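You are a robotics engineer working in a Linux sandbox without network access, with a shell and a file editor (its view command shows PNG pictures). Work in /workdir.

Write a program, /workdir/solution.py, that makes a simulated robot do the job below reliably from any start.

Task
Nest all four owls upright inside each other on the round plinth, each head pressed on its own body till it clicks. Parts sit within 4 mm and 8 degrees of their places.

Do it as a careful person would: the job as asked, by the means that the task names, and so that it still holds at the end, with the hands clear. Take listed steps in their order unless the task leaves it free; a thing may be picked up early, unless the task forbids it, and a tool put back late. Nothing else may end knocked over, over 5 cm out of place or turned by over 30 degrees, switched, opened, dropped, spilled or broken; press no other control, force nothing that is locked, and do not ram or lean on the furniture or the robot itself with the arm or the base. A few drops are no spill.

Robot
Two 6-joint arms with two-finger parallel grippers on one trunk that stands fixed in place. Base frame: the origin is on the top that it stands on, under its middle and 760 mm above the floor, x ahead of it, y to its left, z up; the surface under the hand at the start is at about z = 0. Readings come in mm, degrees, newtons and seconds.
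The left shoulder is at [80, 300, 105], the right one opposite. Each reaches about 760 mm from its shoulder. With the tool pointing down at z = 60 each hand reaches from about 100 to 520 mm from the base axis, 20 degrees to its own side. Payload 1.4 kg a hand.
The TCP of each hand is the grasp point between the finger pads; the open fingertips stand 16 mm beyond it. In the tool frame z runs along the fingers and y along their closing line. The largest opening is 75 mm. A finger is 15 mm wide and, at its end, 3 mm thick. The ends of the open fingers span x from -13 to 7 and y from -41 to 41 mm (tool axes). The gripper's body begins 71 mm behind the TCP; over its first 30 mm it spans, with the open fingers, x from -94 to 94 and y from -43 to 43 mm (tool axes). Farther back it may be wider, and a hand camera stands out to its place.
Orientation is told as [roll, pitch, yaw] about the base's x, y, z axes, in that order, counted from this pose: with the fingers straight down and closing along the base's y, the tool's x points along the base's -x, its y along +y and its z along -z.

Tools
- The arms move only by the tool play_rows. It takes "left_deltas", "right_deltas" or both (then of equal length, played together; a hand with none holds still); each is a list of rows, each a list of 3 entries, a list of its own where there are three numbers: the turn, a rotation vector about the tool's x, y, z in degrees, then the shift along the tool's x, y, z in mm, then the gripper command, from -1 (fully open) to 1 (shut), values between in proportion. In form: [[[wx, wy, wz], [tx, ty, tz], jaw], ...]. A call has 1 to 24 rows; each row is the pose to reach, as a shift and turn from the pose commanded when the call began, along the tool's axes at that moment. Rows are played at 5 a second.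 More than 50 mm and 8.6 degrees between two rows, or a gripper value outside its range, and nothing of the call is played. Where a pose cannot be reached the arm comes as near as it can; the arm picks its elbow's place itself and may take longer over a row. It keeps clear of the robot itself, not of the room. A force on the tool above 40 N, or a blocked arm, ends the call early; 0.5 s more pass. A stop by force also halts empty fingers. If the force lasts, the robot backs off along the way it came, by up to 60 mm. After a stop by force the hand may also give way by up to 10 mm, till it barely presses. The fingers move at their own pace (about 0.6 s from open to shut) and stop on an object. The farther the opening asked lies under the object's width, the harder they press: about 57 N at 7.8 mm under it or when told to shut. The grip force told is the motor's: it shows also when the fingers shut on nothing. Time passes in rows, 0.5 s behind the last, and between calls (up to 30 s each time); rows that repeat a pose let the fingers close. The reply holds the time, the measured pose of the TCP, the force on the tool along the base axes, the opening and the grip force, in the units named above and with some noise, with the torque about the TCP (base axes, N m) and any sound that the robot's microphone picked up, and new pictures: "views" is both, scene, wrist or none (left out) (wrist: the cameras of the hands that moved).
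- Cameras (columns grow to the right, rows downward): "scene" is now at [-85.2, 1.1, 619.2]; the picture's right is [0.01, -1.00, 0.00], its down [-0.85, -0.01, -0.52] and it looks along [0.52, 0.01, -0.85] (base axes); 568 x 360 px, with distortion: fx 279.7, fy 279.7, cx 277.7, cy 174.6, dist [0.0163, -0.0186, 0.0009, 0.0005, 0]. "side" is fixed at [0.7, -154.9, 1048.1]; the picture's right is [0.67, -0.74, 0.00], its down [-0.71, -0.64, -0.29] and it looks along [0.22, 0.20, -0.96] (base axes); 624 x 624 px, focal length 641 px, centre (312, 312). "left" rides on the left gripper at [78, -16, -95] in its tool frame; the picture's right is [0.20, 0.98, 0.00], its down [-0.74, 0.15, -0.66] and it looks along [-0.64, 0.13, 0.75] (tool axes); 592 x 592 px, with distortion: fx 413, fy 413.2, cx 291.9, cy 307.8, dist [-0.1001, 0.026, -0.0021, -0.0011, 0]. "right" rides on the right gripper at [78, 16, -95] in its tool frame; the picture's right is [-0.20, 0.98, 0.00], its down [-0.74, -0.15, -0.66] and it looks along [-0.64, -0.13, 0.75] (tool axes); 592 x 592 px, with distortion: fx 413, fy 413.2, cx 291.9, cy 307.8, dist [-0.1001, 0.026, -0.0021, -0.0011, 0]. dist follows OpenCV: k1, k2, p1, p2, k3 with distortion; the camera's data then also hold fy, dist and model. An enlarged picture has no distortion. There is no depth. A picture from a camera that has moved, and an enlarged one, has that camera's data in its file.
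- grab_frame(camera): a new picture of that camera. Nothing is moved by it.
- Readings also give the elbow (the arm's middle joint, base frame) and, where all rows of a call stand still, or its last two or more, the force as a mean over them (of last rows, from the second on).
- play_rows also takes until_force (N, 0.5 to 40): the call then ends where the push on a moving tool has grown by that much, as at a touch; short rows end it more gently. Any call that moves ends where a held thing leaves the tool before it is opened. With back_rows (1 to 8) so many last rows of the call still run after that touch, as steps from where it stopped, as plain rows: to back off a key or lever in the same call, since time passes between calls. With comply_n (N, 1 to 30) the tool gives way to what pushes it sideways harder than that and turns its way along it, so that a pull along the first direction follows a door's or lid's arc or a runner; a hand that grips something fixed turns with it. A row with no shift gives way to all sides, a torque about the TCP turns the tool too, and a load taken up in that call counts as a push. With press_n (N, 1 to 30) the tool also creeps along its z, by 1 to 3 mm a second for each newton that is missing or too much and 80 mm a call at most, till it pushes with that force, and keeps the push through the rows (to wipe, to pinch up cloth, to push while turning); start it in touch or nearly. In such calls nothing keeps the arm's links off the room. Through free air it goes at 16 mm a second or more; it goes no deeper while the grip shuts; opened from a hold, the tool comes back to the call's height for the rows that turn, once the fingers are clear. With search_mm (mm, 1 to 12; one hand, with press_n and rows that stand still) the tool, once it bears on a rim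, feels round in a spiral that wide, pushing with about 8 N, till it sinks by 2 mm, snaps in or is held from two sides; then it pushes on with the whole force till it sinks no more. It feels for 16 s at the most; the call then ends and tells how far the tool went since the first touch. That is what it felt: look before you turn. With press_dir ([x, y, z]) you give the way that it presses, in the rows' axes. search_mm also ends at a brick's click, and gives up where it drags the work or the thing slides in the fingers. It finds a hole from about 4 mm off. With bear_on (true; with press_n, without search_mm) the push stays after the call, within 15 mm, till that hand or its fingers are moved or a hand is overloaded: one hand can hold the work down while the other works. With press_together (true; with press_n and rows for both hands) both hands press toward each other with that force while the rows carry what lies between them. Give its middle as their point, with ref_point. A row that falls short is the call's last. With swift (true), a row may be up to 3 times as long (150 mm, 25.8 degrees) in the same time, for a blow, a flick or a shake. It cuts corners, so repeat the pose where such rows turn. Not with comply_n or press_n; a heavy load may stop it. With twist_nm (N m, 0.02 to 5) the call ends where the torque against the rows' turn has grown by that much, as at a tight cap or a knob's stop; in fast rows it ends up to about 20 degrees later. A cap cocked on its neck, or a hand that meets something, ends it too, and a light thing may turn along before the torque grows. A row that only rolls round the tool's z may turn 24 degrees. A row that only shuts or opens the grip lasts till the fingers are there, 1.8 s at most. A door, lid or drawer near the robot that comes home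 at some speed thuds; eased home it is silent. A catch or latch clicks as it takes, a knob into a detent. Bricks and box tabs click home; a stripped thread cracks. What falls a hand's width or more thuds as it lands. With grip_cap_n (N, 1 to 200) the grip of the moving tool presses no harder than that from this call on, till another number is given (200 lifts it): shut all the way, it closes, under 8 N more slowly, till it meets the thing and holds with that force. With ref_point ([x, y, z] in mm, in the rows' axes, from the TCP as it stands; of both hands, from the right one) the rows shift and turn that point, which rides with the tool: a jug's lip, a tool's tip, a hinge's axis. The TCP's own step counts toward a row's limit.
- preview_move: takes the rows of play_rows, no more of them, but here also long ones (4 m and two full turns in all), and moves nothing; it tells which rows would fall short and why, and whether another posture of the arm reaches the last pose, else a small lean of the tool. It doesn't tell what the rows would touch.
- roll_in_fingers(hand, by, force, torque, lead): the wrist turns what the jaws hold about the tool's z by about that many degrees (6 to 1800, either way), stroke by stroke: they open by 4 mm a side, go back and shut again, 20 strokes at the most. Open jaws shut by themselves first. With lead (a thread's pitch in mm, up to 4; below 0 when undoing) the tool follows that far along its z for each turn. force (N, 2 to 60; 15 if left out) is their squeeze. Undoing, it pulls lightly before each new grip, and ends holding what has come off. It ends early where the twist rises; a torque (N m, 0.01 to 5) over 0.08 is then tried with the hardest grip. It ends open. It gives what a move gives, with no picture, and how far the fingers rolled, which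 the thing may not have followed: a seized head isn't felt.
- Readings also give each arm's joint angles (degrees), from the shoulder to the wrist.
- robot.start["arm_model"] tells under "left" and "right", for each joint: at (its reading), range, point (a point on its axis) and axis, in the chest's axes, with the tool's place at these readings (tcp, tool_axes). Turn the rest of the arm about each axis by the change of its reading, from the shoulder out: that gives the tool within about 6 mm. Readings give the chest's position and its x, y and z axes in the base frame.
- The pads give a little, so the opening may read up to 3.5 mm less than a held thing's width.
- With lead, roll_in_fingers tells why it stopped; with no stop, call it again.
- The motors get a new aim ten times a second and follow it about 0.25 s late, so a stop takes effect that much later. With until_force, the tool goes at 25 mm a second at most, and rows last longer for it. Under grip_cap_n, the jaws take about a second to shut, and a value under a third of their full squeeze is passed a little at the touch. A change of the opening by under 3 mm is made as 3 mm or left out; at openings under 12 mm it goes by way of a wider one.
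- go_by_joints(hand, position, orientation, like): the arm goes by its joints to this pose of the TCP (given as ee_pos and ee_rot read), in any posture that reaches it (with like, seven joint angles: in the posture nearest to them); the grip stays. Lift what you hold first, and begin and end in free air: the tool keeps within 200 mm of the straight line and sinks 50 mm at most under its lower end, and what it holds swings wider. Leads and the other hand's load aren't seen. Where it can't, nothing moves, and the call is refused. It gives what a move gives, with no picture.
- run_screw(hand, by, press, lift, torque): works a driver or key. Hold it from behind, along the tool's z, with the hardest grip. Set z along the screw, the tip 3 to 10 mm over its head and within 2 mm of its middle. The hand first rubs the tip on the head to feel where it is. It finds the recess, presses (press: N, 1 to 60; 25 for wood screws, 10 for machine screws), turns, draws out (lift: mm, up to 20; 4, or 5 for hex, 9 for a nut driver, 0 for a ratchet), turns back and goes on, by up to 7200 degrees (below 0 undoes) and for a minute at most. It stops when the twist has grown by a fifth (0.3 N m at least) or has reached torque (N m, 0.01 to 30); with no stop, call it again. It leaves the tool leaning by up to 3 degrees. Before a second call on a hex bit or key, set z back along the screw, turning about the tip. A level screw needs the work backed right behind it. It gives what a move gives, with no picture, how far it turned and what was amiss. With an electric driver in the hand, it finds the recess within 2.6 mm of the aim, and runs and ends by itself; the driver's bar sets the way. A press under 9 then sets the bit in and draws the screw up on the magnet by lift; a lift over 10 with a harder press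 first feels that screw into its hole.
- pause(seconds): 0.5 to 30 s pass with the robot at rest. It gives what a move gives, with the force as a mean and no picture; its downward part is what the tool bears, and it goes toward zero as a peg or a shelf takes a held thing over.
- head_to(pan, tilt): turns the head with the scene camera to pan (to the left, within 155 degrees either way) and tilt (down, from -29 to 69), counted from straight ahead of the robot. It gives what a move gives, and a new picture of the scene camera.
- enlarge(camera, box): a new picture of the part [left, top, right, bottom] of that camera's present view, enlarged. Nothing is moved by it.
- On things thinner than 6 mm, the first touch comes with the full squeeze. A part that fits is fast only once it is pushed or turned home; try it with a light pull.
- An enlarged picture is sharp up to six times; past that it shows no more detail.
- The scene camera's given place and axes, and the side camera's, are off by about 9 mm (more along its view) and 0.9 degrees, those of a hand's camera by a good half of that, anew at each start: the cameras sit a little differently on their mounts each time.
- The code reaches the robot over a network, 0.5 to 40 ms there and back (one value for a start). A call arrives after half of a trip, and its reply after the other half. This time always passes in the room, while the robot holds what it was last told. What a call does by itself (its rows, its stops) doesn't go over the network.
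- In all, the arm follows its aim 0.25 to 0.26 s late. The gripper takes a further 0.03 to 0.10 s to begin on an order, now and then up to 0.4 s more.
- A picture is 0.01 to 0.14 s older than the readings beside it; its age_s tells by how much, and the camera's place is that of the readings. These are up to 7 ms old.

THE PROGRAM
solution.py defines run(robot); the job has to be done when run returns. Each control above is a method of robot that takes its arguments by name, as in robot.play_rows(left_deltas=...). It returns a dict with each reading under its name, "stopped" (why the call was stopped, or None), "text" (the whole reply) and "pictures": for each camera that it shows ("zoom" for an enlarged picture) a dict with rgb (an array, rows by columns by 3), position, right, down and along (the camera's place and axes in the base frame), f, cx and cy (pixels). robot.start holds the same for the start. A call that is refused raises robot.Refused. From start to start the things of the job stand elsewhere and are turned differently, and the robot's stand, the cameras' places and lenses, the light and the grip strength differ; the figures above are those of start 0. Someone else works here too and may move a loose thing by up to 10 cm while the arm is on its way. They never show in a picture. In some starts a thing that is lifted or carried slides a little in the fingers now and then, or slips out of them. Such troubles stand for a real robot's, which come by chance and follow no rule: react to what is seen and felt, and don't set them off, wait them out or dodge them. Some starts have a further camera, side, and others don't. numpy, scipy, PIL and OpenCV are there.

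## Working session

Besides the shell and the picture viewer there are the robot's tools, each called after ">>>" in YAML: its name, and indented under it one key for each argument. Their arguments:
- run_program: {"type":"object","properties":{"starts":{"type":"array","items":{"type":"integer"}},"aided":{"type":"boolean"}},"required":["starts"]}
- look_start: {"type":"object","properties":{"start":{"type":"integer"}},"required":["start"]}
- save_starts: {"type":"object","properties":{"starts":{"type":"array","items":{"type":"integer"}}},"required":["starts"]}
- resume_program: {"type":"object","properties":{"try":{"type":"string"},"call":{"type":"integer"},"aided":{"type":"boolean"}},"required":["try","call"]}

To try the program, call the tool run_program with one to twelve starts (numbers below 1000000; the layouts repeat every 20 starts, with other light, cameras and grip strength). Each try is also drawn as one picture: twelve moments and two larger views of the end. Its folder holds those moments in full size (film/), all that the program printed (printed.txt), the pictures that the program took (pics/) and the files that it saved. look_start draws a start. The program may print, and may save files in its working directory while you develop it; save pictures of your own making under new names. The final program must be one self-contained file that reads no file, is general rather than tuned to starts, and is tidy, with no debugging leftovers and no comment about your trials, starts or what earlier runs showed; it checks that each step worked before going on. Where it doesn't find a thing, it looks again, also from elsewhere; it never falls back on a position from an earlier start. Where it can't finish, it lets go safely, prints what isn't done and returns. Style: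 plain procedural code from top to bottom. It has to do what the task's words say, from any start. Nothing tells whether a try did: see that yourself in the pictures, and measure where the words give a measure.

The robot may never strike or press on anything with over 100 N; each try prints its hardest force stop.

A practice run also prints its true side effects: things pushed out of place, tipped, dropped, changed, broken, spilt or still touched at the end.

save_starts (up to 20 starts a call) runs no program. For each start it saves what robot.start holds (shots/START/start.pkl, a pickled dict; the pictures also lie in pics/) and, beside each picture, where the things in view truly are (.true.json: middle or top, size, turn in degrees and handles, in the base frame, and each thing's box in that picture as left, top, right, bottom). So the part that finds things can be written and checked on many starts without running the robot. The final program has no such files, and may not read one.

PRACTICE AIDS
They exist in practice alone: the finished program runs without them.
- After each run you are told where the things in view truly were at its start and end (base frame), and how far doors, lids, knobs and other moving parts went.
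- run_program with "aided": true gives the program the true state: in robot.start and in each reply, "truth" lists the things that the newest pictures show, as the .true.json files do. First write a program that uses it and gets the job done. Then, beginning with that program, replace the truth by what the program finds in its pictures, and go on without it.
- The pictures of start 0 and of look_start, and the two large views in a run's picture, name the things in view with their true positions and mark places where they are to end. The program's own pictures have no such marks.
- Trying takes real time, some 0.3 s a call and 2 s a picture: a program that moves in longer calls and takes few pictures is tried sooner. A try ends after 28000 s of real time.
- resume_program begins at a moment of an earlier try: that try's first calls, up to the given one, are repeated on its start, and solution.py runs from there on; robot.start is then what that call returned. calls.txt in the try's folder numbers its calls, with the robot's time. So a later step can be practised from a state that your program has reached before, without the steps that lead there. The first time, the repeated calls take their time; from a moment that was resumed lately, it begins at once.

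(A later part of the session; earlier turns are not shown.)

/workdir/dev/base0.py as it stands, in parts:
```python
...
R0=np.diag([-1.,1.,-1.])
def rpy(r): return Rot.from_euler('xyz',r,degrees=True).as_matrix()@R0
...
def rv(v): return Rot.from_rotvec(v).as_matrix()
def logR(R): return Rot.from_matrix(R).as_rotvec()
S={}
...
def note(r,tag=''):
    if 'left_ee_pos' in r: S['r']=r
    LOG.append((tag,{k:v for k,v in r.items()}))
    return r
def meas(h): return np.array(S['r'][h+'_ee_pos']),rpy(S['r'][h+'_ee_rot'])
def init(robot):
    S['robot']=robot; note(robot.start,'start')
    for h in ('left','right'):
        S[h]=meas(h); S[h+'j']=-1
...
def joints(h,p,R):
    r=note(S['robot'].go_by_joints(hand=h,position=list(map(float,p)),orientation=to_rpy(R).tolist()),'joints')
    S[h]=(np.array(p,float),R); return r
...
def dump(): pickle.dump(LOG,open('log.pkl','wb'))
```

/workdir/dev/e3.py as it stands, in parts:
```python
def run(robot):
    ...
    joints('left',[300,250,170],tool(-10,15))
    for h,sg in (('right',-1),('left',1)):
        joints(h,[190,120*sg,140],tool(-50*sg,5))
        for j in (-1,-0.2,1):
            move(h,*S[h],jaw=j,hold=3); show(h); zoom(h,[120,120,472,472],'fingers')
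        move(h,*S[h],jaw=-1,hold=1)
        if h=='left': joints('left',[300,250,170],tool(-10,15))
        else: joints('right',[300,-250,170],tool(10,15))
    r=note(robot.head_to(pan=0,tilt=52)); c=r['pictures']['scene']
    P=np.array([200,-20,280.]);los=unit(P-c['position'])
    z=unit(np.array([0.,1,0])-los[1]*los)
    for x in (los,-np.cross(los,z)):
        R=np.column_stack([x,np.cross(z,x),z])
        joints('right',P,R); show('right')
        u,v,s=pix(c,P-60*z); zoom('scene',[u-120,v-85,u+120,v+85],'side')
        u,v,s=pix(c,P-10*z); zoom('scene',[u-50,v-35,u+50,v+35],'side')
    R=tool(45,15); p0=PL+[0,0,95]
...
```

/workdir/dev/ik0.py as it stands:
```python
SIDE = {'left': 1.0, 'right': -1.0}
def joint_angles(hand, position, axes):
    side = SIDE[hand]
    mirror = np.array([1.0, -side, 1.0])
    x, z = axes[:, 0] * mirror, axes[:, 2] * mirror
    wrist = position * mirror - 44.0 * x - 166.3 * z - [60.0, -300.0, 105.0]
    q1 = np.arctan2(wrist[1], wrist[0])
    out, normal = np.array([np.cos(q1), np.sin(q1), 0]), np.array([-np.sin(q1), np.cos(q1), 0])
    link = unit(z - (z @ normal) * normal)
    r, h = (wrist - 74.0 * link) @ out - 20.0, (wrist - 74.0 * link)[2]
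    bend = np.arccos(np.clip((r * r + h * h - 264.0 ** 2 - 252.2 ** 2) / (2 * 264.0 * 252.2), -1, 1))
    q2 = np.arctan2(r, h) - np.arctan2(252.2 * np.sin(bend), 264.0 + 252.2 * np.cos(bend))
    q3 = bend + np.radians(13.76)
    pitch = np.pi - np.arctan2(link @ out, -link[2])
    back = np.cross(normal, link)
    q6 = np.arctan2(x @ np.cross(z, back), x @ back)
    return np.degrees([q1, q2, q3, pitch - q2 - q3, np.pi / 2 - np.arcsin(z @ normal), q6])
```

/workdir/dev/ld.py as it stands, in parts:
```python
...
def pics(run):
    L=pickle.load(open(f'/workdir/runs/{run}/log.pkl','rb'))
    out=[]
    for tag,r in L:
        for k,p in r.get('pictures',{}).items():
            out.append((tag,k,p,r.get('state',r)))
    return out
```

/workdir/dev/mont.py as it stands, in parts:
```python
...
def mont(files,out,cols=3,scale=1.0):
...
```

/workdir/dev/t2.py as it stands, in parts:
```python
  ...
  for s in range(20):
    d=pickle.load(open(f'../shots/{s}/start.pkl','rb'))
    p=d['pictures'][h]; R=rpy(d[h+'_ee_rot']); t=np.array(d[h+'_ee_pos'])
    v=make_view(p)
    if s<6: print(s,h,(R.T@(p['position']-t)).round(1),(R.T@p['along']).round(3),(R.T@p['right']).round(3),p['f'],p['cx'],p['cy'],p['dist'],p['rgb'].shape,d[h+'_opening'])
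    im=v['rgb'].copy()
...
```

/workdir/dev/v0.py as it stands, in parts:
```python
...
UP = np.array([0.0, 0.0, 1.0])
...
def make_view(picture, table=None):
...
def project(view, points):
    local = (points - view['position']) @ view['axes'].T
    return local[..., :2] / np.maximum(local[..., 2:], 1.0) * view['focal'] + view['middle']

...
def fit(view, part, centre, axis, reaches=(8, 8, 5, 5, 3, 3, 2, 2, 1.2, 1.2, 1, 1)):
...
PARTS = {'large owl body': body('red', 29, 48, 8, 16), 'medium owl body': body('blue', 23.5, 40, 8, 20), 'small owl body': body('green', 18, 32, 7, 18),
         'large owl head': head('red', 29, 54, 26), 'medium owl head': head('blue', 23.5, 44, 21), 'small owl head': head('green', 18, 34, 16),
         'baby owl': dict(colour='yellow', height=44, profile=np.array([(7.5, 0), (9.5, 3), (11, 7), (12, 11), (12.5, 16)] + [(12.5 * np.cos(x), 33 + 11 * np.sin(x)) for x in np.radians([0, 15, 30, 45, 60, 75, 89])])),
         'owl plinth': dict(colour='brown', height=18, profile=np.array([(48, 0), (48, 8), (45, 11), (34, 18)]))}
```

```bash
cd /workdir/dev; cat > t4.py <<'E'
from v0 import *; from ld import *; from mont import mont; from kin import rpy
P=pics('005_start5')
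part=PARTS['owl plinth'];c=np.array([305,-49,5.]);a=UP;ref=None
for t,k,p,s in P:
    if t!='step': continue
    v=make_view(p)
    c,a,q,rms=fit(v,part,c,a)
    print(s['clock'],s['right_ee_pos'],s['right_ee_rot'],'plinth',c.round(1),np.degrees(a[:2]).round(1),round(q,2),s['right_joint angles'])
mont([p['rgb'] for t,k,p,s in P if t=='side'],'/tmp/a.png',2,1.5)
E
python3 t4.py; sed -n 9,44p ../runs/005_start5/printed.txt | cut -c1-120
```

```text
25.3 [300.5, -38.7, 110.3] [0.2, -15.5, 44.7] plinth [308.7 -53.6   2.7] [2.5 4.2] 0.49 [47.3, 13.4, 0.0, 92.2, 58.9, 90.5, 2.5]
29.2 [300.8, -38.8, 109.0] [0.2, -15.4, 44.7] plinth [309.  -53.9   2.8] [2.6 4.1] 0.49 [47.3, 13.5, 0.0, 92.4, 58.7, 90.5, 2.5]
29.9 [301.2, -39.5, 107.6] [0.2, -15.1, 44.7] plinth [309.6 -54.1   2.9] [2.6 4.1] 0.48 [47.1, 13.8, 0.0, 92.4, 58.7, 90.5, 2.3]
30.7 [301.6, -39.6, 106.8] [0.1, -15.0, 44.8] plinth [309.7 -54.2   2.9] [2.5 4.1] 0.48 [47.1, 13.9, 0.0, 92.4, 58.7, 90.5, 2.3]
31.5 [302.2, -39.9, 106.0] [0.1, -14.9, 44.8] plinth [309.9 -54.1   2.8] [2.5 4.1] 0.49 [47.0, 14.1, 0.0, 92.4, 58.7, 90.5, 2.1]
32.2 [304.9, -40.8, 104.7] [0.0, -14.7, 44.8] plinth [309.8 -54.2   3.2] [2.7 4.1] 0.52 [46.6, 14.5, 0.0, 92.0, 58.7, 90.5, 1.7]
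33.0 [304.9, -40.8, 104.7] [0.0, -14.8, 44.8] plinth [309.4 -54.4   3.4] [2.6 3.7] 0.51 [46.6, 14.5, 0.0, 92.1, 58.7, 90.5, 1.7]
33.8 [304.7, -40.7, 104.7] [0.0, -14.8, 44.9] plinth [309.2 -54.2   3.4] [2.6 3.8] 0.52 [46.7, 14.5, 0.0, 92.1, 58.7, 90.5, 1.7]
34.6 [303.9, -40.2, 104.8] [0.0, -14.8, 45.0] plinth [308.7 -53.6   3.3] [2.5 3.8] 0.51 [46.8, 14.4, 0.0, 92.2, 58.6, 90.5, 1.7]
35.3 [303.2, -40.0, 104.1] [0.0, -14.7, 45.1] plinth [308.2 -53.4   3.2] [2.6 4. ] 0.53 [46.9, 14.4, 0.0, 92.4, 58.5, 90.5, 1.8]
36.1 [301.2, -40.4, 101.4] [0.0, -14.4, 45.1] plinth [308.5 -52.9   3.4] [2.6 4.1] 0.52 [47.1, 14.4, 0.0, 93.0, 58.3, 90.5, 1.9]
36.9 [300.1, -39.4, 101.7] [0.0, -14.4, 45.1] plinth [307.5 -53.6   3.7] [1.5 3.3] 0.55 [47.3, 14.4, 0.0, 92.9, 58.3, 90.5, 2.1]
37.7 [299.7, -38.9, 101.8] [0.1, -14.4, 45.1] plinth [308.3 -52.7   3.2] [1.8 4.3] 0.52 [47.4, 14.4, 0.0, 92.9, 58.3, 90.5, 2.2]
38.4 [299.2, -36.7, 103.0] [0.1, -14.7, 45.2] plinth [309.  -52.9   3.1] [2.5 4. ] 0.47 [47.7, 14.4, 0.0, 92.6, 58.3, 90.5, 2.4]
39.2 [299.6, -37.1, 102.9] [0.1, -14.7, 45.1] plinth [309.4 -53.2   3.1] [2.5 4. ] 0.47 [47.6, 14.3, 0.0, 92.7, 58.3, 90.5, 2.4]
40.0 [299.8, -37.6, 102.8] [0.1, -14.7, 45.0] plinth [309.4 -53.8   3. ] [1.7 4.3] 0.51 [47.5, 14.3, 0.0, 92.7, 58.3, 90.5, 2.4]
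40.8 [299.6, -39.4, 101.5] [0.1, -14.4, 44.9] plinth [309.  -54.8   4.1] [1.6 3.2] 0.56 [47.3, 14.3, 0.0, 93.1, 58.3, 90.5, 2.3]
41.5 [299.8, -39.5, 100.3] [0.1, -14.4, 44.9] plinth [308.8 -54.9   4. ] [1.6 3.1] 0.56 [47.3, 14.3, 0.0, 93.3, 58.0, 90.5, 2.3]
42.3 [298.7, -40.9, 96.7] [0.1, -14.2, 44.9] plinth [309.  -54.4   4. ] [1.7 3.2] 0.72 [47.3, 14.2, 0.0, 94.3, 57.3, 90.5, 2.3]
43.1 [299.4, -39.6, 95.4] [0.1, -14.5, 44.9] plinth [308.7 -54.3   3.9] [1.7 3.2] 0.71 [47.4, 14.2, 0.0, 94.5, 56.8, 90.5, 2.3]
43.9 [299.4, -39.8, 95.5] [0.1, -14.5, 44.9] plinth [308.8 -54.5   4.1] [1.8 3.2] 0.72 [47.3, 14.2, 0.0, 94.5, 56.8, 90.5, 2.3]
44.6 [298.0, -41.3, 95.8] [0.1, -14.0, 44.9] plinth [308.7 -54.4   4. ] [1.7 3.2] 0.72 [47.3, 14.2, 0.0, 94.4, 57.4, 90.5, 2.3]
45.4 [299.1, -41.1, 99.3] [0.1, -14.1, 44.9] plinth [308.8 -54.6   4. ] [1.6 3.2] 0.73 [47.2, 14.2, 0.0, 93.6, 58.1, 90.5, 2.2]
67.6 [308.4, -40.7, 105.0] [-0.2, -15.1, 44.9] plinth [307.8 -55.1   3.9] [1.6 3.1] 0.56 [46.3, 14.7, 0.0, 91.8, 58.4, 90.6, 1.4]
68.4 [299.6, -31.2, 104.6] [0.1, -15.1, 45.1] plinth [311.  -51.6   1.6] [1.9 5.8] 0.47 [48.3, 14.9, 0.0, 91.6, 58.4, 90.7, 3.0]
69.2 [297.7, -39.4, 106.6] [0.0, -13.8, 45.0] plinth [308.9 -55.2   4.2] [1.6 3.1] 0.6 [47.6, 14.5, 0.0, 91.5, 60.2, 90.6, 2.5]
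70.0 [299.7, -38.6, 101.9] [0.0, -14.3, 44.9] plinth [308.8 -55.    4.1] [1.6 3.2] 0.53 [47.5, 14.5, 0.0, 92.6, 58.6, 90.6, 2.5]
70.8 [299.7, -38.5, 101.9] [0.0, -14.3, 44.9] plinth [308.7 -55.2   4.2] [1.7 3.1] 0.54 [47.5, 14.5, 0.0, 92.6, 58.6, 90.7, 2.5]
71.5 [299.6, -38.4, 101.9] [0.0, -14.3, 44.9] plinth [308.6 -55.    4.3] [1.7 3.1] 0.54 [47.5, 14.5, 0.0, 92.6, 58.6, 90.7, 2.5]
 right t 25.3 pos [300.5 -38.7 110.3] err [0.5 1.3 6.3] [ 0.5 -0.2 -0.2] F [0.5, 0.0, 1.1] open 74.9 0.0 q [47.3, 13.4, 
0 right t 25.3 pos [300.5 -38.7 110.3] err [0.5 1.3 6.3] [ 0.5 -0.2 -0.2] F [0.5, 0.0, 1.1] open 74.9 0.0 q [47.3, 13.4,
pause right t 26.9 pos [300.4 -38.7 110.3] err [0.4 1.3 6.3] [ 0.5 -0.2 -0.2] F [0.5, 0.1, 1.3] open 74.9 0.0 q [47.3, 1
pause right t 28.4 pos [300.4 -38.7 110.3] err [0.4 1.3 6.3] [ 0.5 -0.2 -0.2] F [0.3, -0.8, -0.3] open 74.9 0.1 q [47.3,
[1, 0, 0] right t 29.2 pos [300.8 -38.8 109. ] err [-0.2  1.2  5. ] [ 0.4 -0.1 -0.2] F [0.5, 0.0, 1.2] open 74.9 0.1 q [
[2, 0, 0] right t 29.9 pos [301.2 -39.5 107.6] err [-0.8  0.5  3.6] [ 0.2  0.1 -0.2] F [-1.0, -0.6, -0.6] open 74.9 0.2 
[3, 0, 0] right t 30.7 pos [301.6 -39.6 106.8] err [-1.4  0.4  2.8] [ 0.1  0.1 -0.2] F [0.1, -0.7, 0.2] open 74.9 0.0 q 
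[5, 0, 0] right t 31.5 pos [302.2 -39.9 106. ] err [-2.8  0.1  2. ] [-0.   0.1 -0.2] F [-1.3, -1.1, 1.0] open 74.9 0.0 q
[8, 0, 0] right t 32.2 pos [304.9 -40.8 104.7] err [-3.1 -0.8  0.7] [-0.2  0.2 -0.2] F [-2.6, -2.0, -1.3] open 74.9 0.0 
[7, 0, 0] right t 33.0 pos [304.9 -40.8 104.7] err [-2.1 -0.8  0.7] [-0.1  0.1 -0.2] F [-1.7, -1.2, -0.5] open 74.9 0.2 
[6, 0, 0] right t 33.8 pos [304.7 -40.7 104.7] err [-1.3 -0.7  0.7] [-0.1  0.1 -0.1] F [-0.8, -0.2, -0.7] open 74.9 0.0 
[4, 0, 0] right t 34.6 pos [303.9 -40.2 104.8] err [-0.1 -0.2  0.8] [-0.1  0.1  0. ] F [0.9, -0.5, 1.1] open 74.9 0.1 q 
[2, 0, 0] right t 35.3 pos [303.2 -40.  104.1] err [1.2 0.  0.1] [-0.2  0.2  0.1] F [1.4, 1.2, -0.2] open 74.9 0.0 q [46
[0, 0, 0] right t 36.1 pos [301.2 -40.4 101.4] err [ 1.2 -0.4 -2.6] [-0.4  0.4  0.1] F [1.3, 0.5, 0.0] open 74.9 0.2 q [
[0, 2, 0] right t 36.9 pos [300.1 -39.4 101.7] err [ 0.1 -1.4 -2.3] [-0.4  0.4  0.1] F [-0.1, 0.0, -0.4] open 74.9 0.1 q
[0, 4, 0] right t 37.7 pos [299.7 -38.9 101.8] err [-0.3 -2.9 -2.2] [-0.4  0.5  0.1] F [0.0, -1.7, -0.8] open 74.9 0.0 q
[0, 6, 0] right t 38.4 pos [299.2 -36.7 103. ] err [-0.8 -2.7 -1. ] [-0.1  0.3  0.2] F [-0.4, -0.7, -1.5] open 74.9 0.0 
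[0, 4, 0] right t 39.2 pos [299.6 -37.1 102.9] err [-0.4 -1.1 -1.1] [-0.1  0.3  0.1] F [0.4, 0.7, 0.5] open 74.9 0.1 q [
[0, 2, 0] right t 40.0 pos [299.8 -37.6 102.8] err [-0.2  0.4 -1.2] [-0.1  0.3  0. ] F [1.2, 1.2, 0.5] open 74.9 0.0 q [
[0, 0, 0] right t 40.8 pos [299.6 -39.4 101.5] err [-0.4  0.6 -2.5] [-0.4  0.5 -0.1] F [1.3, 2.9, 0.6] open 74.9 0.0 q [
[0, 0, -3] right t 41.5 pos [299.8 -39.5 100.3] err [-0.2  0.5 -0.7] [-0.4  0.5 -0.1] F [1.3, 1.4, 0.7] open 74.9 0.0 q 
[0, 0, -6] right t 42.3 pos [298.7 -40.9  96.7] err [-1.3 -0.9 -1.3] [-0.5  0.6 -0.1] F [1.3, 0.3, 1.0] open 74.9 0.1 q 
[0, 0, -9] right t 43.1 pos [299.4 -39.6  95.4] err [-0.6  0.4  0.4] [-0.3  0.4 -0.1] F [0.8, 1.0, 1.2] open 74.9 0.1 q 
[0, 0, -6] right t 43.9 pos [299.4 -39.8  95.5] err [-0.6  0.2 -2.5] [-0.3  0.4 -0.1] F [-0.7, 0.2, 0.3] open 74.9 0.1 q
[0, 0, -3] right t 44.6 pos [298.  -41.3  95.8] err [-2.  -1.3 -5.2] [-0.6  0.8 -0.1] F [-0.1, -0.5, -2.0] open 74.9 0.0
[0, 0, 0] right t 45.4 pos [299.1 -41.1  99.3] err [-0.9 -1.1 -4.7] [-0.6  0.7 -0.1] F [-0.1, 0.0, -1.6] open 74.9 0.1 q
plain right t 46.2 pos [310.4 -41.4 107.4] err [ 0.4 -1.4  3.4] [ 0.2 -0.4 -0.2] F [-1.9, -1.3, 0.1] open 74.9 0.2 q [46
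dither right t 48.1 pos [310.7 -41.2 105.2] err [ 0.7 -1.2  1.2] [-0.1 -0.1 -0.1] F [-0.4, 0.1, 0.7] open 74.9 0.1 q [46
plain right t 48.9 pos [300.1 -31.7 105.5] err [ 0.1 -1.7  1.5] [0.2 0.1 0.3] F [-1.2, -1.9, 0.2] open 74.9 0.0 q [48.1,
dither right t 50.8 pos [299.6 -29.7 103.3] err [-0.4  0.3 -0.7] [-0.   0.3  0.2] F [0.3, 0.1, 0.6] open 74.9 0.1 q [48.
plain right t 51.5 pos [298.3 -38.1 111. ] err [-1.7  1.9 -3. ] [-0.3  0.4  0. ] F [0.7, 0.8, -0.1] open 74.9 0.1 q [47.
dither right t 53.5 pos [297.9 -40.4 112.8] err [-2.1 -0.4 -1.2] [-0.4  0.5  0. ] F [-1.4, -0.5, 0.0] open 74.9 0.1 q [4
plain right t 54.2 pos [299.5 -39.  106. ] err [-0.5  1.   2. ] [ 0.1  0.1 -0.1] F [1.0, 1.1, 1.5] open 74.9 0.1 q [47.4
dither right t 56.1 pos [299.7 -39.8 103.9] err [-0.3  0.2 -0.1] [-0.   0.1  0. ] F [-0.7, -0.6, -0.6] open 74.9 0.0 q [
plain right t 56.9 pos [308.  -39.5 103.2] err [-2.   0.5 -0.8] [-0.1  0.  -0.1] F [-2.2, -1.5, -1.1] open 74.9 0.1 q [4
dither right t 58.8 pos [310.8 -42.  103.4] err [ 0.8 -2.  -0.6] [-0.4  0.1 -0.2] F [-0.8, -0.2, -1.5] open 74.9 0.0 q [
```

View /tmp/a.png

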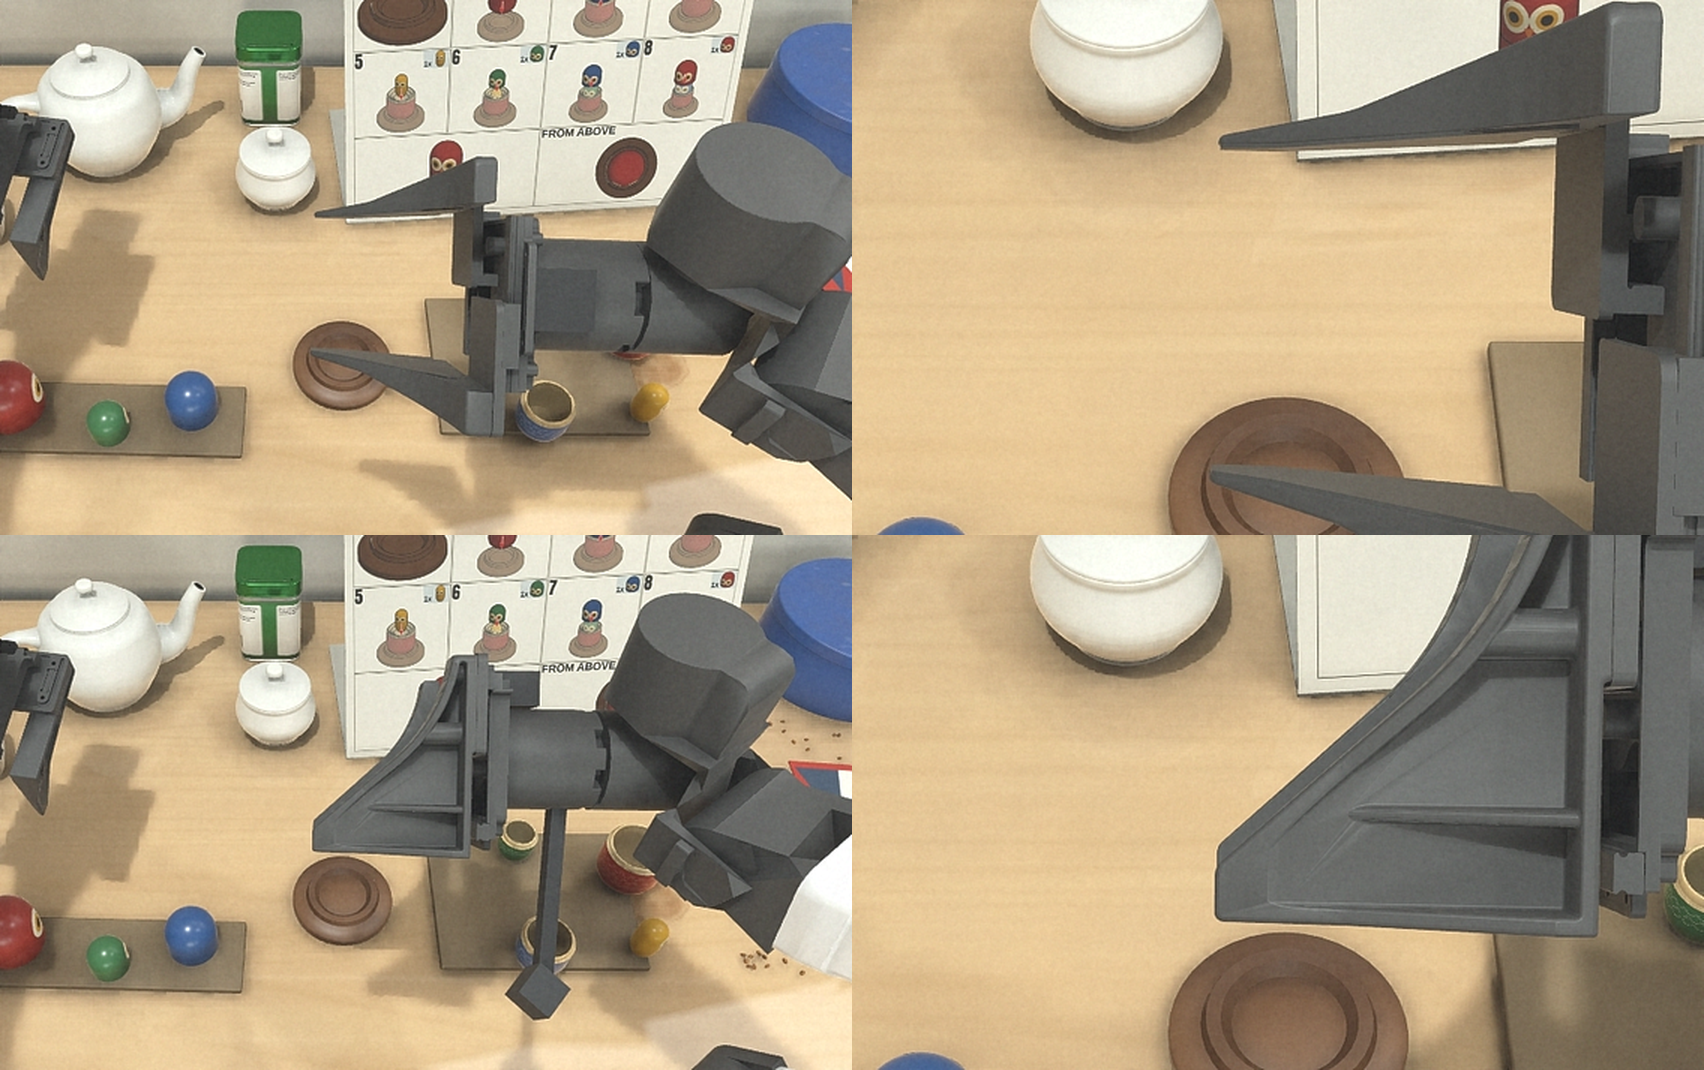

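```bash
cd /workdir/dev; cat > t5.py <<'E'
from v0 import *; from kin import rpy,rv,R0
import re,pickle
exec(open('ik0.py').read())
def tool(yaw,lean): return rv([0,0,np.radians(yaw)])@rv([0,-np.radians(lean),0])@R0
L=pickle.load(open('../runs/005_start5/log.pkl','rb'))
st={r['clock']:r for t,r in L if 'clock' in r}
np.set_printoptions(suppress=True,linewidth=200,formatter={'float':lambda x:f'{x:7.2f}'})
for l in open('../runs/005_start5/printed.txt'):
    m=re.match(r'(.*) right t ([\d.]+) pos \[(.*?)\] err \[(.*?)\]',l)
    if not m or float(m[2])<25: continue
    r=st[float(m[2])];p=np.array(r['right_ee_pos']);pc=p-np.array(m[4].split(),float)
    q=joint_angles('right',p,rpy(r['right_ee_rot']));qc=joint_angles('right',pc,tool(45,15))
    print(f'{m[1]:16s}',q,qc-q)
E
python3 t5.py
```

```text
                 [  47.29   13.41   92.21   58.89   90.49    2.50] [  -0.00    0.25    1.08   -0.82    0.10   -0.28]
0                [  47.29   13.41   92.21   58.89   90.49    2.50] [  -0.00    0.25    1.08   -0.82    0.10   -0.28]
pause            [  47.31   13.40   92.23   58.88   90.50    2.51] [  -0.01    0.26    1.06   -0.82    0.10   -0.30]
pause            [  47.31   13.40   92.23   58.88   90.50    2.51] [  -0.01    0.26    1.06   -0.82    0.10   -0.30]
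[1, 0, 0]        [  47.25   13.54   92.33   58.73   90.48    2.45] [  -0.07    0.27    0.77   -0.63    0.09   -0.35]
[2, 0, 0]        [  47.12   13.78   92.33   58.80   90.43    2.33] [  -0.06    0.18    0.59   -0.66    0.10   -0.35]
[3, 0, 0]        [  47.10   13.93   92.31   58.76   90.50    2.22] [  -0.16    0.18    0.41   -0.59    0.01   -0.35]
[5, 0, 0]        [  47.00   14.07   92.31   58.72   90.46    2.12] [  -0.29    0.34    0.04   -0.48   -0.02   -0.48]
[8, 0, 0]        [  46.62   14.54   92.00   58.76   90.46    1.76] [  -0.27    0.33   -0.23   -0.40   -0.11   -0.45]
[7, 0, 0]        [  46.62   14.45   92.13   58.63   90.47    1.76] [  -0.15    0.27   -0.16   -0.31   -0.09   -0.34]
[6, 0, 0]        [  46.66   14.43   92.14   58.63   90.45    1.70] [  -0.07    0.13    0.01   -0.34   -0.04   -0.17]
[4, 0, 0]        [  46.81   14.39   92.17   58.64   90.46    1.75] [   0.01   -0.13    0.36   -0.43    0.01    0.01]
[2, 0, 0]        [  46.91   14.42   92.29   58.60   90.46    1.75] [   0.15   -0.46    0.62   -0.46    0.07    0.24]
[0, 0, 0]        [  47.10   14.37   92.95   58.29   90.50    1.93] [   0.20   -0.71    0.34   -0.23    0.10    0.28]
[0, 2, 0]        [  47.34   14.36   92.89   58.36   90.56    2.17] [   0.18   -0.38   -0.01   -0.21    0.09    0.26]
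[0, 4, 0]        [  47.39   14.38   92.85   58.38   90.47    2.22] [   0.34   -0.07   -0.37   -0.15    0.24    0.42]
[0, 6, 0]        [  47.70   14.37   92.61   58.33   90.53    2.41] [   0.25    0.27   -0.55   -0.01    0.23    0.43]
[0, 4, 0]        [  47.61   14.36   92.64   58.31   90.54    2.42] [   0.12   -0.05   -0.17   -0.08    0.17    0.21]
[0, 2, 0]        [  47.53   14.31   92.72   58.28   90.54    2.44] [  -0.01   -0.33    0.16   -0.13    0.11   -0.02]
[0, 0, 0]        [  47.35   14.29   93.03   58.29   90.51    2.37] [  -0.05   -0.63    0.26   -0.23    0.08   -0.16]
[0, 0, -3]       [  47.31   14.32   93.26   58.03   90.50    2.34] [  -0.02   -0.62    0.66   -0.64    0.09   -0.12]
[0, 0, -6]       [  47.29   14.17   94.25   57.38   90.49    2.31] [   0.01   -0.42    0.29   -0.66    0.11   -0.10]
[0, 0, -9]       [  47.35   14.23   94.50   56.78   90.51    2.37] [  -0.06   -0.43    0.66   -0.73    0.08   -0.16]
[0, 0, -6]       [  47.33   14.20   94.52   56.80   90.51    2.35] [  -0.04   -0.45    0.03   -0.08    0.09   -0.14]
[0, 0, -3]       [  47.32   14.20   94.40   57.40   90.49    2.35] [  -0.03   -0.50   -0.48   -0.01    0.11   -0.13]
[0, 0, 0]        [  47.22   14.25   93.56   58.10   90.46    2.25] [   0.08   -0.59   -0.27   -0.04    0.13   -0.03]
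plain            [  45.97   14.61   91.36   58.64   90.41    1.13] [   0.15    0.57    0.02   -0.19   -0.12   -0.05]
dither           [  46.00   15.08   91.23   58.70   90.46    0.97] [   0.12    0.09    0.15   -0.25   -0.17    0.12]
plain            [  48.09   14.92   91.37   58.62   90.55    2.79] [   0.28    0.39   -0.16   -0.11    0.32    0.47]
dither           [  48.35   15.48   91.13   58.60   90.63    3.15] [   0.02   -0.18    0.08   -0.09    0.24    0.11]
plain            [  47.65   14.12   91.09   60.31   90.56    2.56] [  -0.35   -0.54    0.03    0.01    0.03   -0.35]
dither           [  47.44   13.77   91.11   60.73   90.51    2.36] [  -0.15   -0.19    0.00   -0.41    0.09   -0.15]
plain            [  47.42   13.72   92.76   58.53   90.55    2.43] [  -0.12   -0.06    0.53   -0.47    0.04   -0.21]
dither           [  47.30   13.74   93.21   58.16   90.49    2.23] [  -0.01   -0.08    0.08   -0.10    0.10   -0.01]
plain            [  46.46   15.05   91.71   58.35   90.50    1.50] [  -0.33    0.12   -0.33    0.10   -0.21   -0.42]
dither           [  45.90   15.36   91.24   58.80   90.45    0.97] [   0.22   -0.19    0.14   -0.35   -0.16    0.12]
plain            [  47.94   15.32   91.26   58.84   90.61    2.74] [   0.44   -0.01   -0.04   -0.33    0.26    0.51]
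dither           [  48.38   15.38   91.71   58.22   90.66    3.27] [  -0.01   -0.08   -0.50    0.28    0.21   -0.01]
plain            [  47.40   14.57   91.60   59.84   90.60    2.43] [  -0.11   -0.99   -0.49    0.47   -0.01   -0.21]
dither           [  47.18   13.71   91.52   60.38   90.62    2.02] [   0.11   -0.13   -0.40   -0.06   -0.02    0.20]
plain            [  47.22   13.68   92.47   58.76   90.65    2.05] [   0.07   -0.02    0.82   -0.70   -0.06    0.17]
dither           [  47.34   13.97   93.36   58.29   90.68    2.26] [  -0.04   -0.31   -0.07   -0.23   -0.09   -0.05]
joints[10, 0, 0] [  46.33   14.72   91.74   58.45   90.57    1.38] [  -0.20    0.46   -0.36   -0.00   -0.28   -0.29]
joints[0, 10, 0] [  48.25   14.94   91.55   58.43   90.72    3.04] [   0.12    0.36   -0.34    0.08    0.15    0.22]
joints[0, 0, 10] [  47.61   14.51   91.55   60.16   90.62    2.53] [  -0.31   -0.93   -0.43    0.16   -0.03   -0.32]
joints[0, 0, 0]  [  47.47   14.52   92.63   58.56   90.63    2.49] [  -0.17   -0.86    0.66   -0.50   -0.04   -0.27]
joints[1, 0, 0]  [  47.48   14.54   92.61   58.56   90.64    2.50] [  -0.30   -0.73    0.49   -0.46   -0.07   -0.40]
joints[1, 1, 0]  [  47.50   14.54   92.61   58.56   90.64    2.52] [  -0.22   -0.57    0.29   -0.42   -0.05   -0.31]
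```

```bash
cd /workdir/dev; cat >> ik0.py <<'E'
def tool_pose(hand, angles):
    q1, q2, q3, q4, q5, q6 = np.radians(angles)
    swing = turn([0, 0, q1])
    link = swing @ turn([0, q2 + q3 + q4 - np.pi, 0])
    axes = link @ turn([np.pi / 2 - q5, 0, 0]) @ turn([0, 0, -q6]) @ np.diag([-1.0, 1.0, -1.0])
    fore = q2 + q3 - np.radians(13.76)
    wrist = swing @ [20 + 264.0 * np.sin(q2) + 252.2 * np.sin(fore), 0, 264.0 * np.cos(q2) + 252.2 * np.cos(fore)]
    position = wrist + [60.0, -300.0, 105.0] - 74.0 * link[:, 2] + axes @ [44.0, 0, 166.3]
    mirror = np.array([1.0, -SIDE[hand], 1.0])
    return position * mirror, axes * np.outer(mirror, mirror)
E
cat > t3.py <<'E'
from v0 import *; from kin import *
exec(open('ik0.py').read())
d=pickle.load(open('../shots/0/start.pkl','rb'))
for h in ('left','right'):
  for q in ([10,20,0,90,50,70,30],[50,-20,0,120,10,120,-100]):
    p,R=fk(d['arm_model'][h],q); p2,R2=tool_pose(h,joint_angles(h,p,R)); print(np.abs(p-p2).max(),np.abs(R-R2).max())
E
python3 t3.py
cat > e4.py <<'E'
turn=rv
def unit(v): return np.asarray(v,float)/np.linalg.norm(v)
def play(h,qs):
    pc,Rc=S[h]; poses=[tool_pose(h,q) for q in qs]
    rows=[[np.degrees(logR(Rc.T@b)).tolist(),(Rc.T@(a-pc)).tolist(),-1] for a,b in poses]
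    r=note(S['robot'].play_rows(**{h+'_deltas':rows})); S[h]=poses[-1]
def run(robot):
    init(robot); rng=np.random.default_rng(1); out=[]
    DEAD=np.array([0.27,0.3,0.3,0.4,0.2,0.4])
    for h,p0,R in (('right',np.array([290,-60,105.]),tool(45,15)),('left',np.array([260,20,130.]),tool(-55,15))):
      joints(h,p0,R)
      for strat in 'ABCDE':
        E=[]
        for trial in range(7):
            p=p0+rng.uniform(-4,4,3)
            qg=joint_angles(h,p,R); errs=[]
            extra=np.zeros(6)
            for it in range(4):
                pm,Rm=meas(h); q=joint_angles(h,pm,Rm); qc=joint_angles(h,*S[h]); miss=qg-q
                sg=np.sign(miss)*(np.abs(miss)>0.07)
                if strat=='A': qs=[qg if it==0 else qc+miss]
                if strat=='B':
                    if it: extra=np.where((sg==last)&(np.abs(q-qlast)<0.1),extra+0.25,0)
                    qs=[qg+sg*(DEAD+extra)]
                if strat=='C':
                    if it==0: qs=[qg+sg*DEAD]
                    else:
                        J=np.array([(tool_pose(h,q+0.1*np.eye(6)[j])[0]-tool_pose(h,q)[0])[:2]/0.1 for j in (3,4)]).T
                        d=np.linalg.solve(J,(p-pm)[:2]); n=q.copy(); n[3:5]+=d+np.sign(d)*(np.abs(d)>0.07)*DEAD[3:5]; n[:3]=(qc[:3]+q[:3])/2; qs=[n]
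                if strat=='D': qs=[qg+sg*np.maximum(DEAD,1.0-np.abs(miss)),qg+sg*DEAD*0.7]
                if strat=='E':
                    if it==0: bias=DEAD.copy()
                    else: bias=bias+miss*0.8
                    qs=[qg-1.3,qg-1.3,qg-0.4+bias,qg+bias]
                last=sg;qlast=q
                play(h,qs); pm,Rm=meas(h)
                errs.append([np.linalg.norm((pm-p)[:2]),abs((pm-p)[2])])
                out.append((h,strat,it,qg,qs,q,joint_angles(h,pm,Rm)))
            E.append(errs)
        E=np.array(E)
        print(h,strat,'xy mean',E[:,:,0].mean(0).round(2),'max',E[:,:,0].max(0).round(1),'z',E[:,:,1].mean(0).round(2))
      joints(h,[300,250*SIDE[h],170],tool(0,15))
    pickle.dump(out,open('settle.pkl','wb'))
E
cat base0.py ik0.py e4.py > ../solution.py
```

```text
0.005499272992807391 4.1955038937779854e-05
0.004630060933735081 2.7650561824466013e-05
0.0020958407463780304 5.474640594949065e-05
0.001732594243208041 5.447391754975772e-05
```

>>> run_program:
  starts: [0,11]

```text
start 0: the program ran to its end; ended at 248 s after 284 calls; force stops 0; side effects: none; picture: runs/006_start0/film.png
truly, at the start (base frame, mm): large owl body middle [348.0, -235.0, 32.0], turned -105.0 degrees; medium owl body middle [228.0, -101.0, 28.0], turned 88.0 degrees; small owl body middle [326.0, -101.0, 24.0], turned 38.0 degrees; baby owl middle [280.0, -195.0, 30.0], turned 149.0 degrees; large owl head middle [257.0, 287.0, 34.0], turned -105.0 degrees; medium owl head middle [282.0, 110.0, 26.0], turned -64.0 degrees; small owl head middle [202.0, 154.0, 25.0], turned -10.0 degrees; milk jug middle [445.0, 405.0, 50.0], turned -170.0 degrees; owl body board middle [300.0, -185.0, 4.0], turned -90.0 degrees; teapot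 lid middle [599.0, 283.0, 129.0], turned 110.0 degrees; leaflet middle [585.0, -210.0, 133.0], turned -90.0 degrees; teapot middle [600.0, 280.0, 59.0], turned 110.0 degrees; owl head board middle [223.0, 213.0, 4.0], turned -83.0 degrees; poetry book middle [350.0, -510.0, 33.0], turned 85.0 degrees; travel book middle [350.0, -510.0, 12.0], turned 98.0 degrees; sugar bowl lid middle [530.0, 80.0, 76.0], turned 90.0 degrees
truly, at the end (base frame, mm): large owl body middle [348.0, -235.0, 32.0], turned -105.0 degrees; medium owl body middle [228.0, -101.0, 28.0], turned 88.0 degrees; small owl body middle [326.0, -101.0, 24.0], turned 38.0 degrees; baby owl middle [280.0, -195.0, 30.0], turned 149.0 degrees; large owl head middle [257.0, 287.0, 34.0], turned -105.0 degrees; medium owl head middle [282.0, 110.0, 26.0], turned -64.0 degrees; small owl head middle [202.0, 154.0, 25.0], turned -10.0 degrees; owl body board middle [300.0, -185.0, 4.0], turned -90.0 degrees; owl head board middle [223.0, 213.0, 4.0], turned -83.0 degrees; milk jug middle [445.0, 405.0, 50.0], turned -170.0 degrees; owl plinth middle [300.0, 10.0, 9.0], turned -90.0 degrees; leaflet middle [585.0, -210.0, 133.0], turned -90.0 degrees; sugar bowl lid middle [530.0, 80.0, 76.0], turned 90.0 degrees; teapot lid middle [599.0, 283.0, 129.0], turned 110.0 degrees; poetry book middle [350.0, -510.0, 33.0], turned 85.0 degrees; travel book middle [350.0, -510.0, 12.0], turned 98.0 degrees
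right A xy mean [1.27 0.77 0.65 0.33] max [2.5 2.  1.7 0.6] z [1.38 1.21 0.59 0.53]
right B xy mean [1.67 1.58 0.92 1.16] max [2.5 3.2 1.4 1.7] z [1.19 0.64 0.53 0.65]
right C xy mean [1.01 1.04 0.62 0.77] max [1.7 2.3 1.1 2.3] z [1.13 1.22 1.27 1.36]
right D xy mean [1.82 1.47 1.45 1.76] max [3.7 2.4 3.2 2.7] z [1.87 1.1  1.21 0.55]
right E xy mean [1.1  1.34 1.47 1.75] max [1.5 2.8 2.1 3. ] z [1.63 1.33 0.66 1.48]
left A xy mean [2.14 0.82 1.5  1.13] max [3.7 1.5 3.6 2. ] z [1.73 0.91 0.98 0.89]
left B xy mean [1.37 1.47 0.96 0.83] max [2.1 2.1 1.5 1.5] z [0.7  0.59 0.59 0.29]
left C xy mean [1.37 1.17 0.66 0.79] max [2.8 1.9 1.1 1.6] z [1.48 1.78 1.92 2.03]
left D xy mean [1.73 1.57 1.64 1.77] max [3.  2.5 3.1 2.5] z [1.15 0.86 0.55 0.54]
left E xy mean [0.88 1.51 1.37 1.24] max [1.5 2.1 2.3 2. ] z [1.77 0.89 1.17 1.25]

start 11: the program ran to its end; ended at 258 s after 284 calls; force stops 0; side effects: none; picture: runs/006_start11/film.png
truly, at the start (base frame, mm): large owl body middle [271.0, -248.0, 32.0], turned 159.0 degrees; medium owl body middle [211.0, -128.0, 24.0], turned 173.0 degrees; small owl body middle [340.0, -140.0, 24.0], turned -90.0 degrees; baby owl middle [278.0, -159.0, 30.0], turned -103.0 degrees; large owl head middle [258.0, 300.0, 35.0], turned -173.0 degrees; medium owl head middle [264.0, 101.0, 27.0], turned 31.0 degrees; small owl head middle [188.0, 232.0, 22.0], turned -31.0 degrees; milk jug middle [445.0, 405.0, 50.0], turned -170.0 degrees; owl body board middle [300.0, -185.0, 4.0], turned -90.0 degrees; teapot lid middle [599.0, 283.0, 129.0], turned 110.0 degrees; owl head board middle [237.0, 215.0, 4.0], turned -90.0 degrees; teapot middle [600.0, 280.0, 59.0], turned 110.0 degrees; leaflet middle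 [602.0, -199.0, 133.0], turned -92.0 degrees; poetry book middle [350.0, -510.0, 33.0], turned 85.0 degrees; travel book middle [350.0, -510.0, 12.0], turned 98.0 degrees; sugar bowl lid middle [530.0, 80.0, 76.0], turned 90.0 degrees
truly, at the end (base frame, mm): large owl body middle [271.0, -248.0, 32.0], turned 159.0 degrees; medium owl body middle [211.0, -128.0, 24.0], turned 173.0 degrees; small owl body middle [340.0, -140.0, 24.0], turned -90.0 degrees; baby owl middle [278.0, -159.0, 30.0], turned -103.0 degrees; large owl head middle [258.0, 300.0, 35.0], turned -173.0 degrees; medium owl head middle [264.0, 101.0, 27.0], turned 31.0 degrees; small owl head middle [188.0, 232.0, 22.0], turned -31.0 degrees; owl body board middle [300.0, -185.0, 4.0], turned -90.0 degrees; owl head board middle [237.0, 215.0, 4.0], turned -90.0 degrees; milk jug middle [445.0, 405.0, 50.0], turned -170.0 degrees; owl plinth middle [300.0, 10.0, 9.0], turned -90.0 degrees; poetry book middle [350.0, -510.0, 33.0], turned 85.0 degrees; sugar bowl lid middle [530.0, 80.0, 76.0], turned 90.0 degrees; teapot lid middle [599.0, 283.0, 129.0], turned 110.0 degrees; leaflet middle [602.0, -199.0, 133.0], turned -92.0 degrees; travel book middle [350.0, -510.0, 12.0], turned 98.0 degrees
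right A xy mean [1.8  0.74 0.85 0.85] max [3.1 1.5 1.4 1.4] z [0.96 0.86 0.61 0.52]
right B xy mean [1.08 0.89 0.82 1.04] max [1.9 1.2 1.2 2.1] z [1.64 1.37 0.82 1.06]
right C xy mean [0.96 0.44 0.62 0.46] max [2.  0.8 1.  0.8] z [0.61 0.81 0.78 0.78]
right D xy mean [1.23 1.49 1.82 1.44] max [2.1 2.3 2.7 2.4] z [1.73 1.07 0.78 0.73]
right E xy mean [0.73 0.92 0.89 0.99] max [1.  1.9 1.4 1.6] z [1.29 0.91 0.82 0.59]
left A xy mean [2.19 0.79 0.92 0.87] max [4.1 1.4 1.7 1.3] z [2.45 0.53 0.97 0.85]
left B xy mean [1.24 1.09 1.14 1.23] max [1.9 1.5 2.9 1.8] z [1.11 0.79 0.46 0.58]
left C xy mean [1.47 0.61 0.57 0.75] max [2.2 1.3 1.3 1.2] z [0.76 0.92 0.98 1.02]
left D xy mean [1.35 1.33 1.63 1.42] max [2.7 2.5 2.8 2.4] z [0.88 1.06 1.21 0.66]
left E xy mean [0.71 0.97 1.01 1.  ] max [1.4 1.6 1.5 2.2] z [1.97 1.08 0.78 1.09]
```

```bash
cd /workdir/dev; cat > t6.py <<'E'
from v0 import *; from ld import *; from mont import mont; from kin import rpy
from scipy.optimize import least_squares
import pickle
def hull(view,cloud,count):
    flat=project(view,cloud)
    order=cv2.convexHull(flat.astype(np.float32),returnPoints=False)[:,0];order=np.append(order,order[0])
    steps=np.diff(flat[order],axis=0);length=np.linalg.norm(steps,axis=1)+1e-9;run=np.append(0,np.cumsum(length))
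    at=(np.arange(count)+0.5)/count*run[-1];k=np.searchsorted(run,at)-1;share=((at-run[k])/length[k])[:,None]
    n=np.stack([steps[k,1],-steps[k,0]],1)/length[k,None];n*=np.sign(np.sum(n*(flat[order[k]]-flat[order].mean(0)),1))[:,None]
    return order[k],order[k+1],share,n
def corners(s,opening,sg):
    # s: tip thickness, thickness near 28, thickness far 28, far x at tip, far x at 28, gap at tip, gap at 28
    c=[]
    for z,xf,g,tn,tf in ((16,s[3],s[5],s[0],s[0]),(-12,s[4],s[6],s[1],s[2])):
        for x,t in ((7,tn),(xf,tf)):
            c+=[[x,sg*(opening/2+g),z],[x,sg*(opening/2+g+t),z]]
    return np.array(c,float)
D=[]
def add(p,st,h,key):
    v=make_view(p);R=rpy(st[h+'_ee_rot']);t=np.array(st[h+'_ee_pos'])
    v['position']=R.T@(v['position']-t);v['axes']=v['axes']@R
    v['position']=np.array([78,-16. if h=='left' else 16,-95])
    D.append(dict(v=v,o=st[h+'_opening'],key=key))
for i,(t,k,p,s) in enumerate([x for x in pics('005_start5') if x[0]=='fingers']):
    h='right' if i<3 else 'left'
    if s[h+'_opening']>10: add(p,s,h,(h,5))
for s in range(20):
    d=pickle.load(open(f'../shots/{s}/start.pkl','rb'))
    for h in ('left','right'): add(d['pictures'][h],d,h,(h,100+s))
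shape=np.array([2.5,6,6,-8,-34,0,0.3])
def samples(d,shape):
    out=[]
    for sg in (-1,1):
        c=corners(shape,d['o'],sg);i,j,sh,n=hull(d['v'],c,70);keep=(i<4)|(j<4)
        out.append((np.full(keep.sum(),sg),i[keep],j[keep],sh[keep],n[keep]))
    return [np.concatenate(x) for x in zip(*out)]
def pts(d,shape,S):
    C={sg:corners(shape,d['o'],sg) for sg in (-1,1)};A=np.array([C[-1],C[1]]);w=(S[0]>0).astype(int)
    return A[w,S[1]]*(1-S[3])+A[w,S[2]]*S[3]
def samp(img,px): return cv2.remap(img,px[...,0].astype(np.float32),px[...,1].astype(np.float32),cv2.INTER_LINEAR,borderMode=cv2.BORDER_REPLICATE)
g=np.arange(-14,14.1,1.4);G=np.stack(np.meshgrid(g,g,g),-1).reshape(-1,3)
for d in D:
    v=d['v'];d['b']=v['image'][...,0]+2*v['image'][...,2]
    S=samples(d,shape);X=pts(d,shape,S);px=project(v,X[None]-G[:,None]);sc=v['focal'][0]/130
    sco=np.clip(samp(d['b'],px+S[4]*sc)-samp(d['b'],px-S[4]*sc),-0.5,0.5).mean(1)
    d['off']=G[np.argmax(sco)].copy();d['sco']=sco.max()
for it in range(6):
    for d in D:
        v=d['v'];S=samples(d,shape);X=pts(d,shape,S);px=project(v,X-d['off']);sc=v['focal'][0]/130
        t=np.arange(-1.5*sc,1.5*sc,0.5);L=samp(d['b'],px[:,None]+t[None,:,None]*S[4][:,None]);gr=np.maximum(np.gradient(L,axis=1),0)**4+1e-12
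        d['S']=S;d['e']=px+S[4]*((gr*t).sum(1)/gr.sum(1))[:,None];d['sc']=sc
    keys=sorted({d['key'] for d in D})
    def res(x):
        return np.concatenate([np.sum((project(d['v'],pts(d,x[:7],d['S'])-x[7+3*keys.index(d['key']):][:3])-d['e'])*d['S'][4],1)/d['sc']*(3 if d['key'][1]<100 else 1) for d in D])
    x0=np.r_[shape,np.ravel([[d['off'] for d in D if d['key']==k][0] for k in keys])]
    r=least_squares(res,x0,loss='soft_l1',f_scale=0.15,max_nfev=6);shape=r.x[:7]
    for d in D: d['off']=r.x[7+3*keys.index(d['key']):][:3]
    print(shape.round(2),np.median(np.abs(r.fun)))
O=np.array([d['off'] for d in D]);print(O[:4].round(2),[d['off'].round(2) for d in D if d['key'][1]==105],O[4:].mean(0),O[4:].std(0),np.abs(O).max(0),min(d['sco'] for d in D))
ims=[]
for d in D[:4]:
    im=d['v']['rgb'].copy()
    for p in project(d['v'],pts(d,shape,d['S'])-d['off']): cv2.circle(im,tuple(np.round(p*16).astype(int).tolist()),14,(0,255,255),-1,cv2.LINE_AA,4)
    ims.append(im[100:450])
mont(ims,'/tmp/a.png',2,1.2)
E
time python3 t6.py
```

```text
[  2.52   6.12   6.    -6.39 -32.93  -0.5    0.8 ] 0.20351032691771911
[  2.53   6.43   6.    -5.12 -31.6   -0.63   0.55] 0.15013254685070218
[  2.51   6.42   6.    -5.11 -31.58  -0.65   0.54] 0.14083078183837153
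[  2.73   7.07   6.    -4.8  -29.    -0.12   0.61] 0.11500349377745608
[  2.68   6.97   6.    -4.96 -29.29  -0.08   0.62] 0.10465976031475219
[  2.66   6.96   6.    -4.95 -29.29  -0.09   0.62] 0.10470424417394371
[[ 2.24 -0.41 -1.34]
 [ 2.24 -0.41 -1.34]
 [-1.52  1.19  4.43]
 [-1.52  1.19  4.43]] [array([-1.4 ,  1.13,  4.55]), array([ 2.31, -0.39, -0.9 ])] [ 0.76278715 -0.43862399  2.52660877] [5.23774036 3.21806834 5.55890983] [12.41606101  9.87188249 15.84487347] 0.31416747
real	0m11.440s
user	0m13.912s
sys	0m0.882s
```

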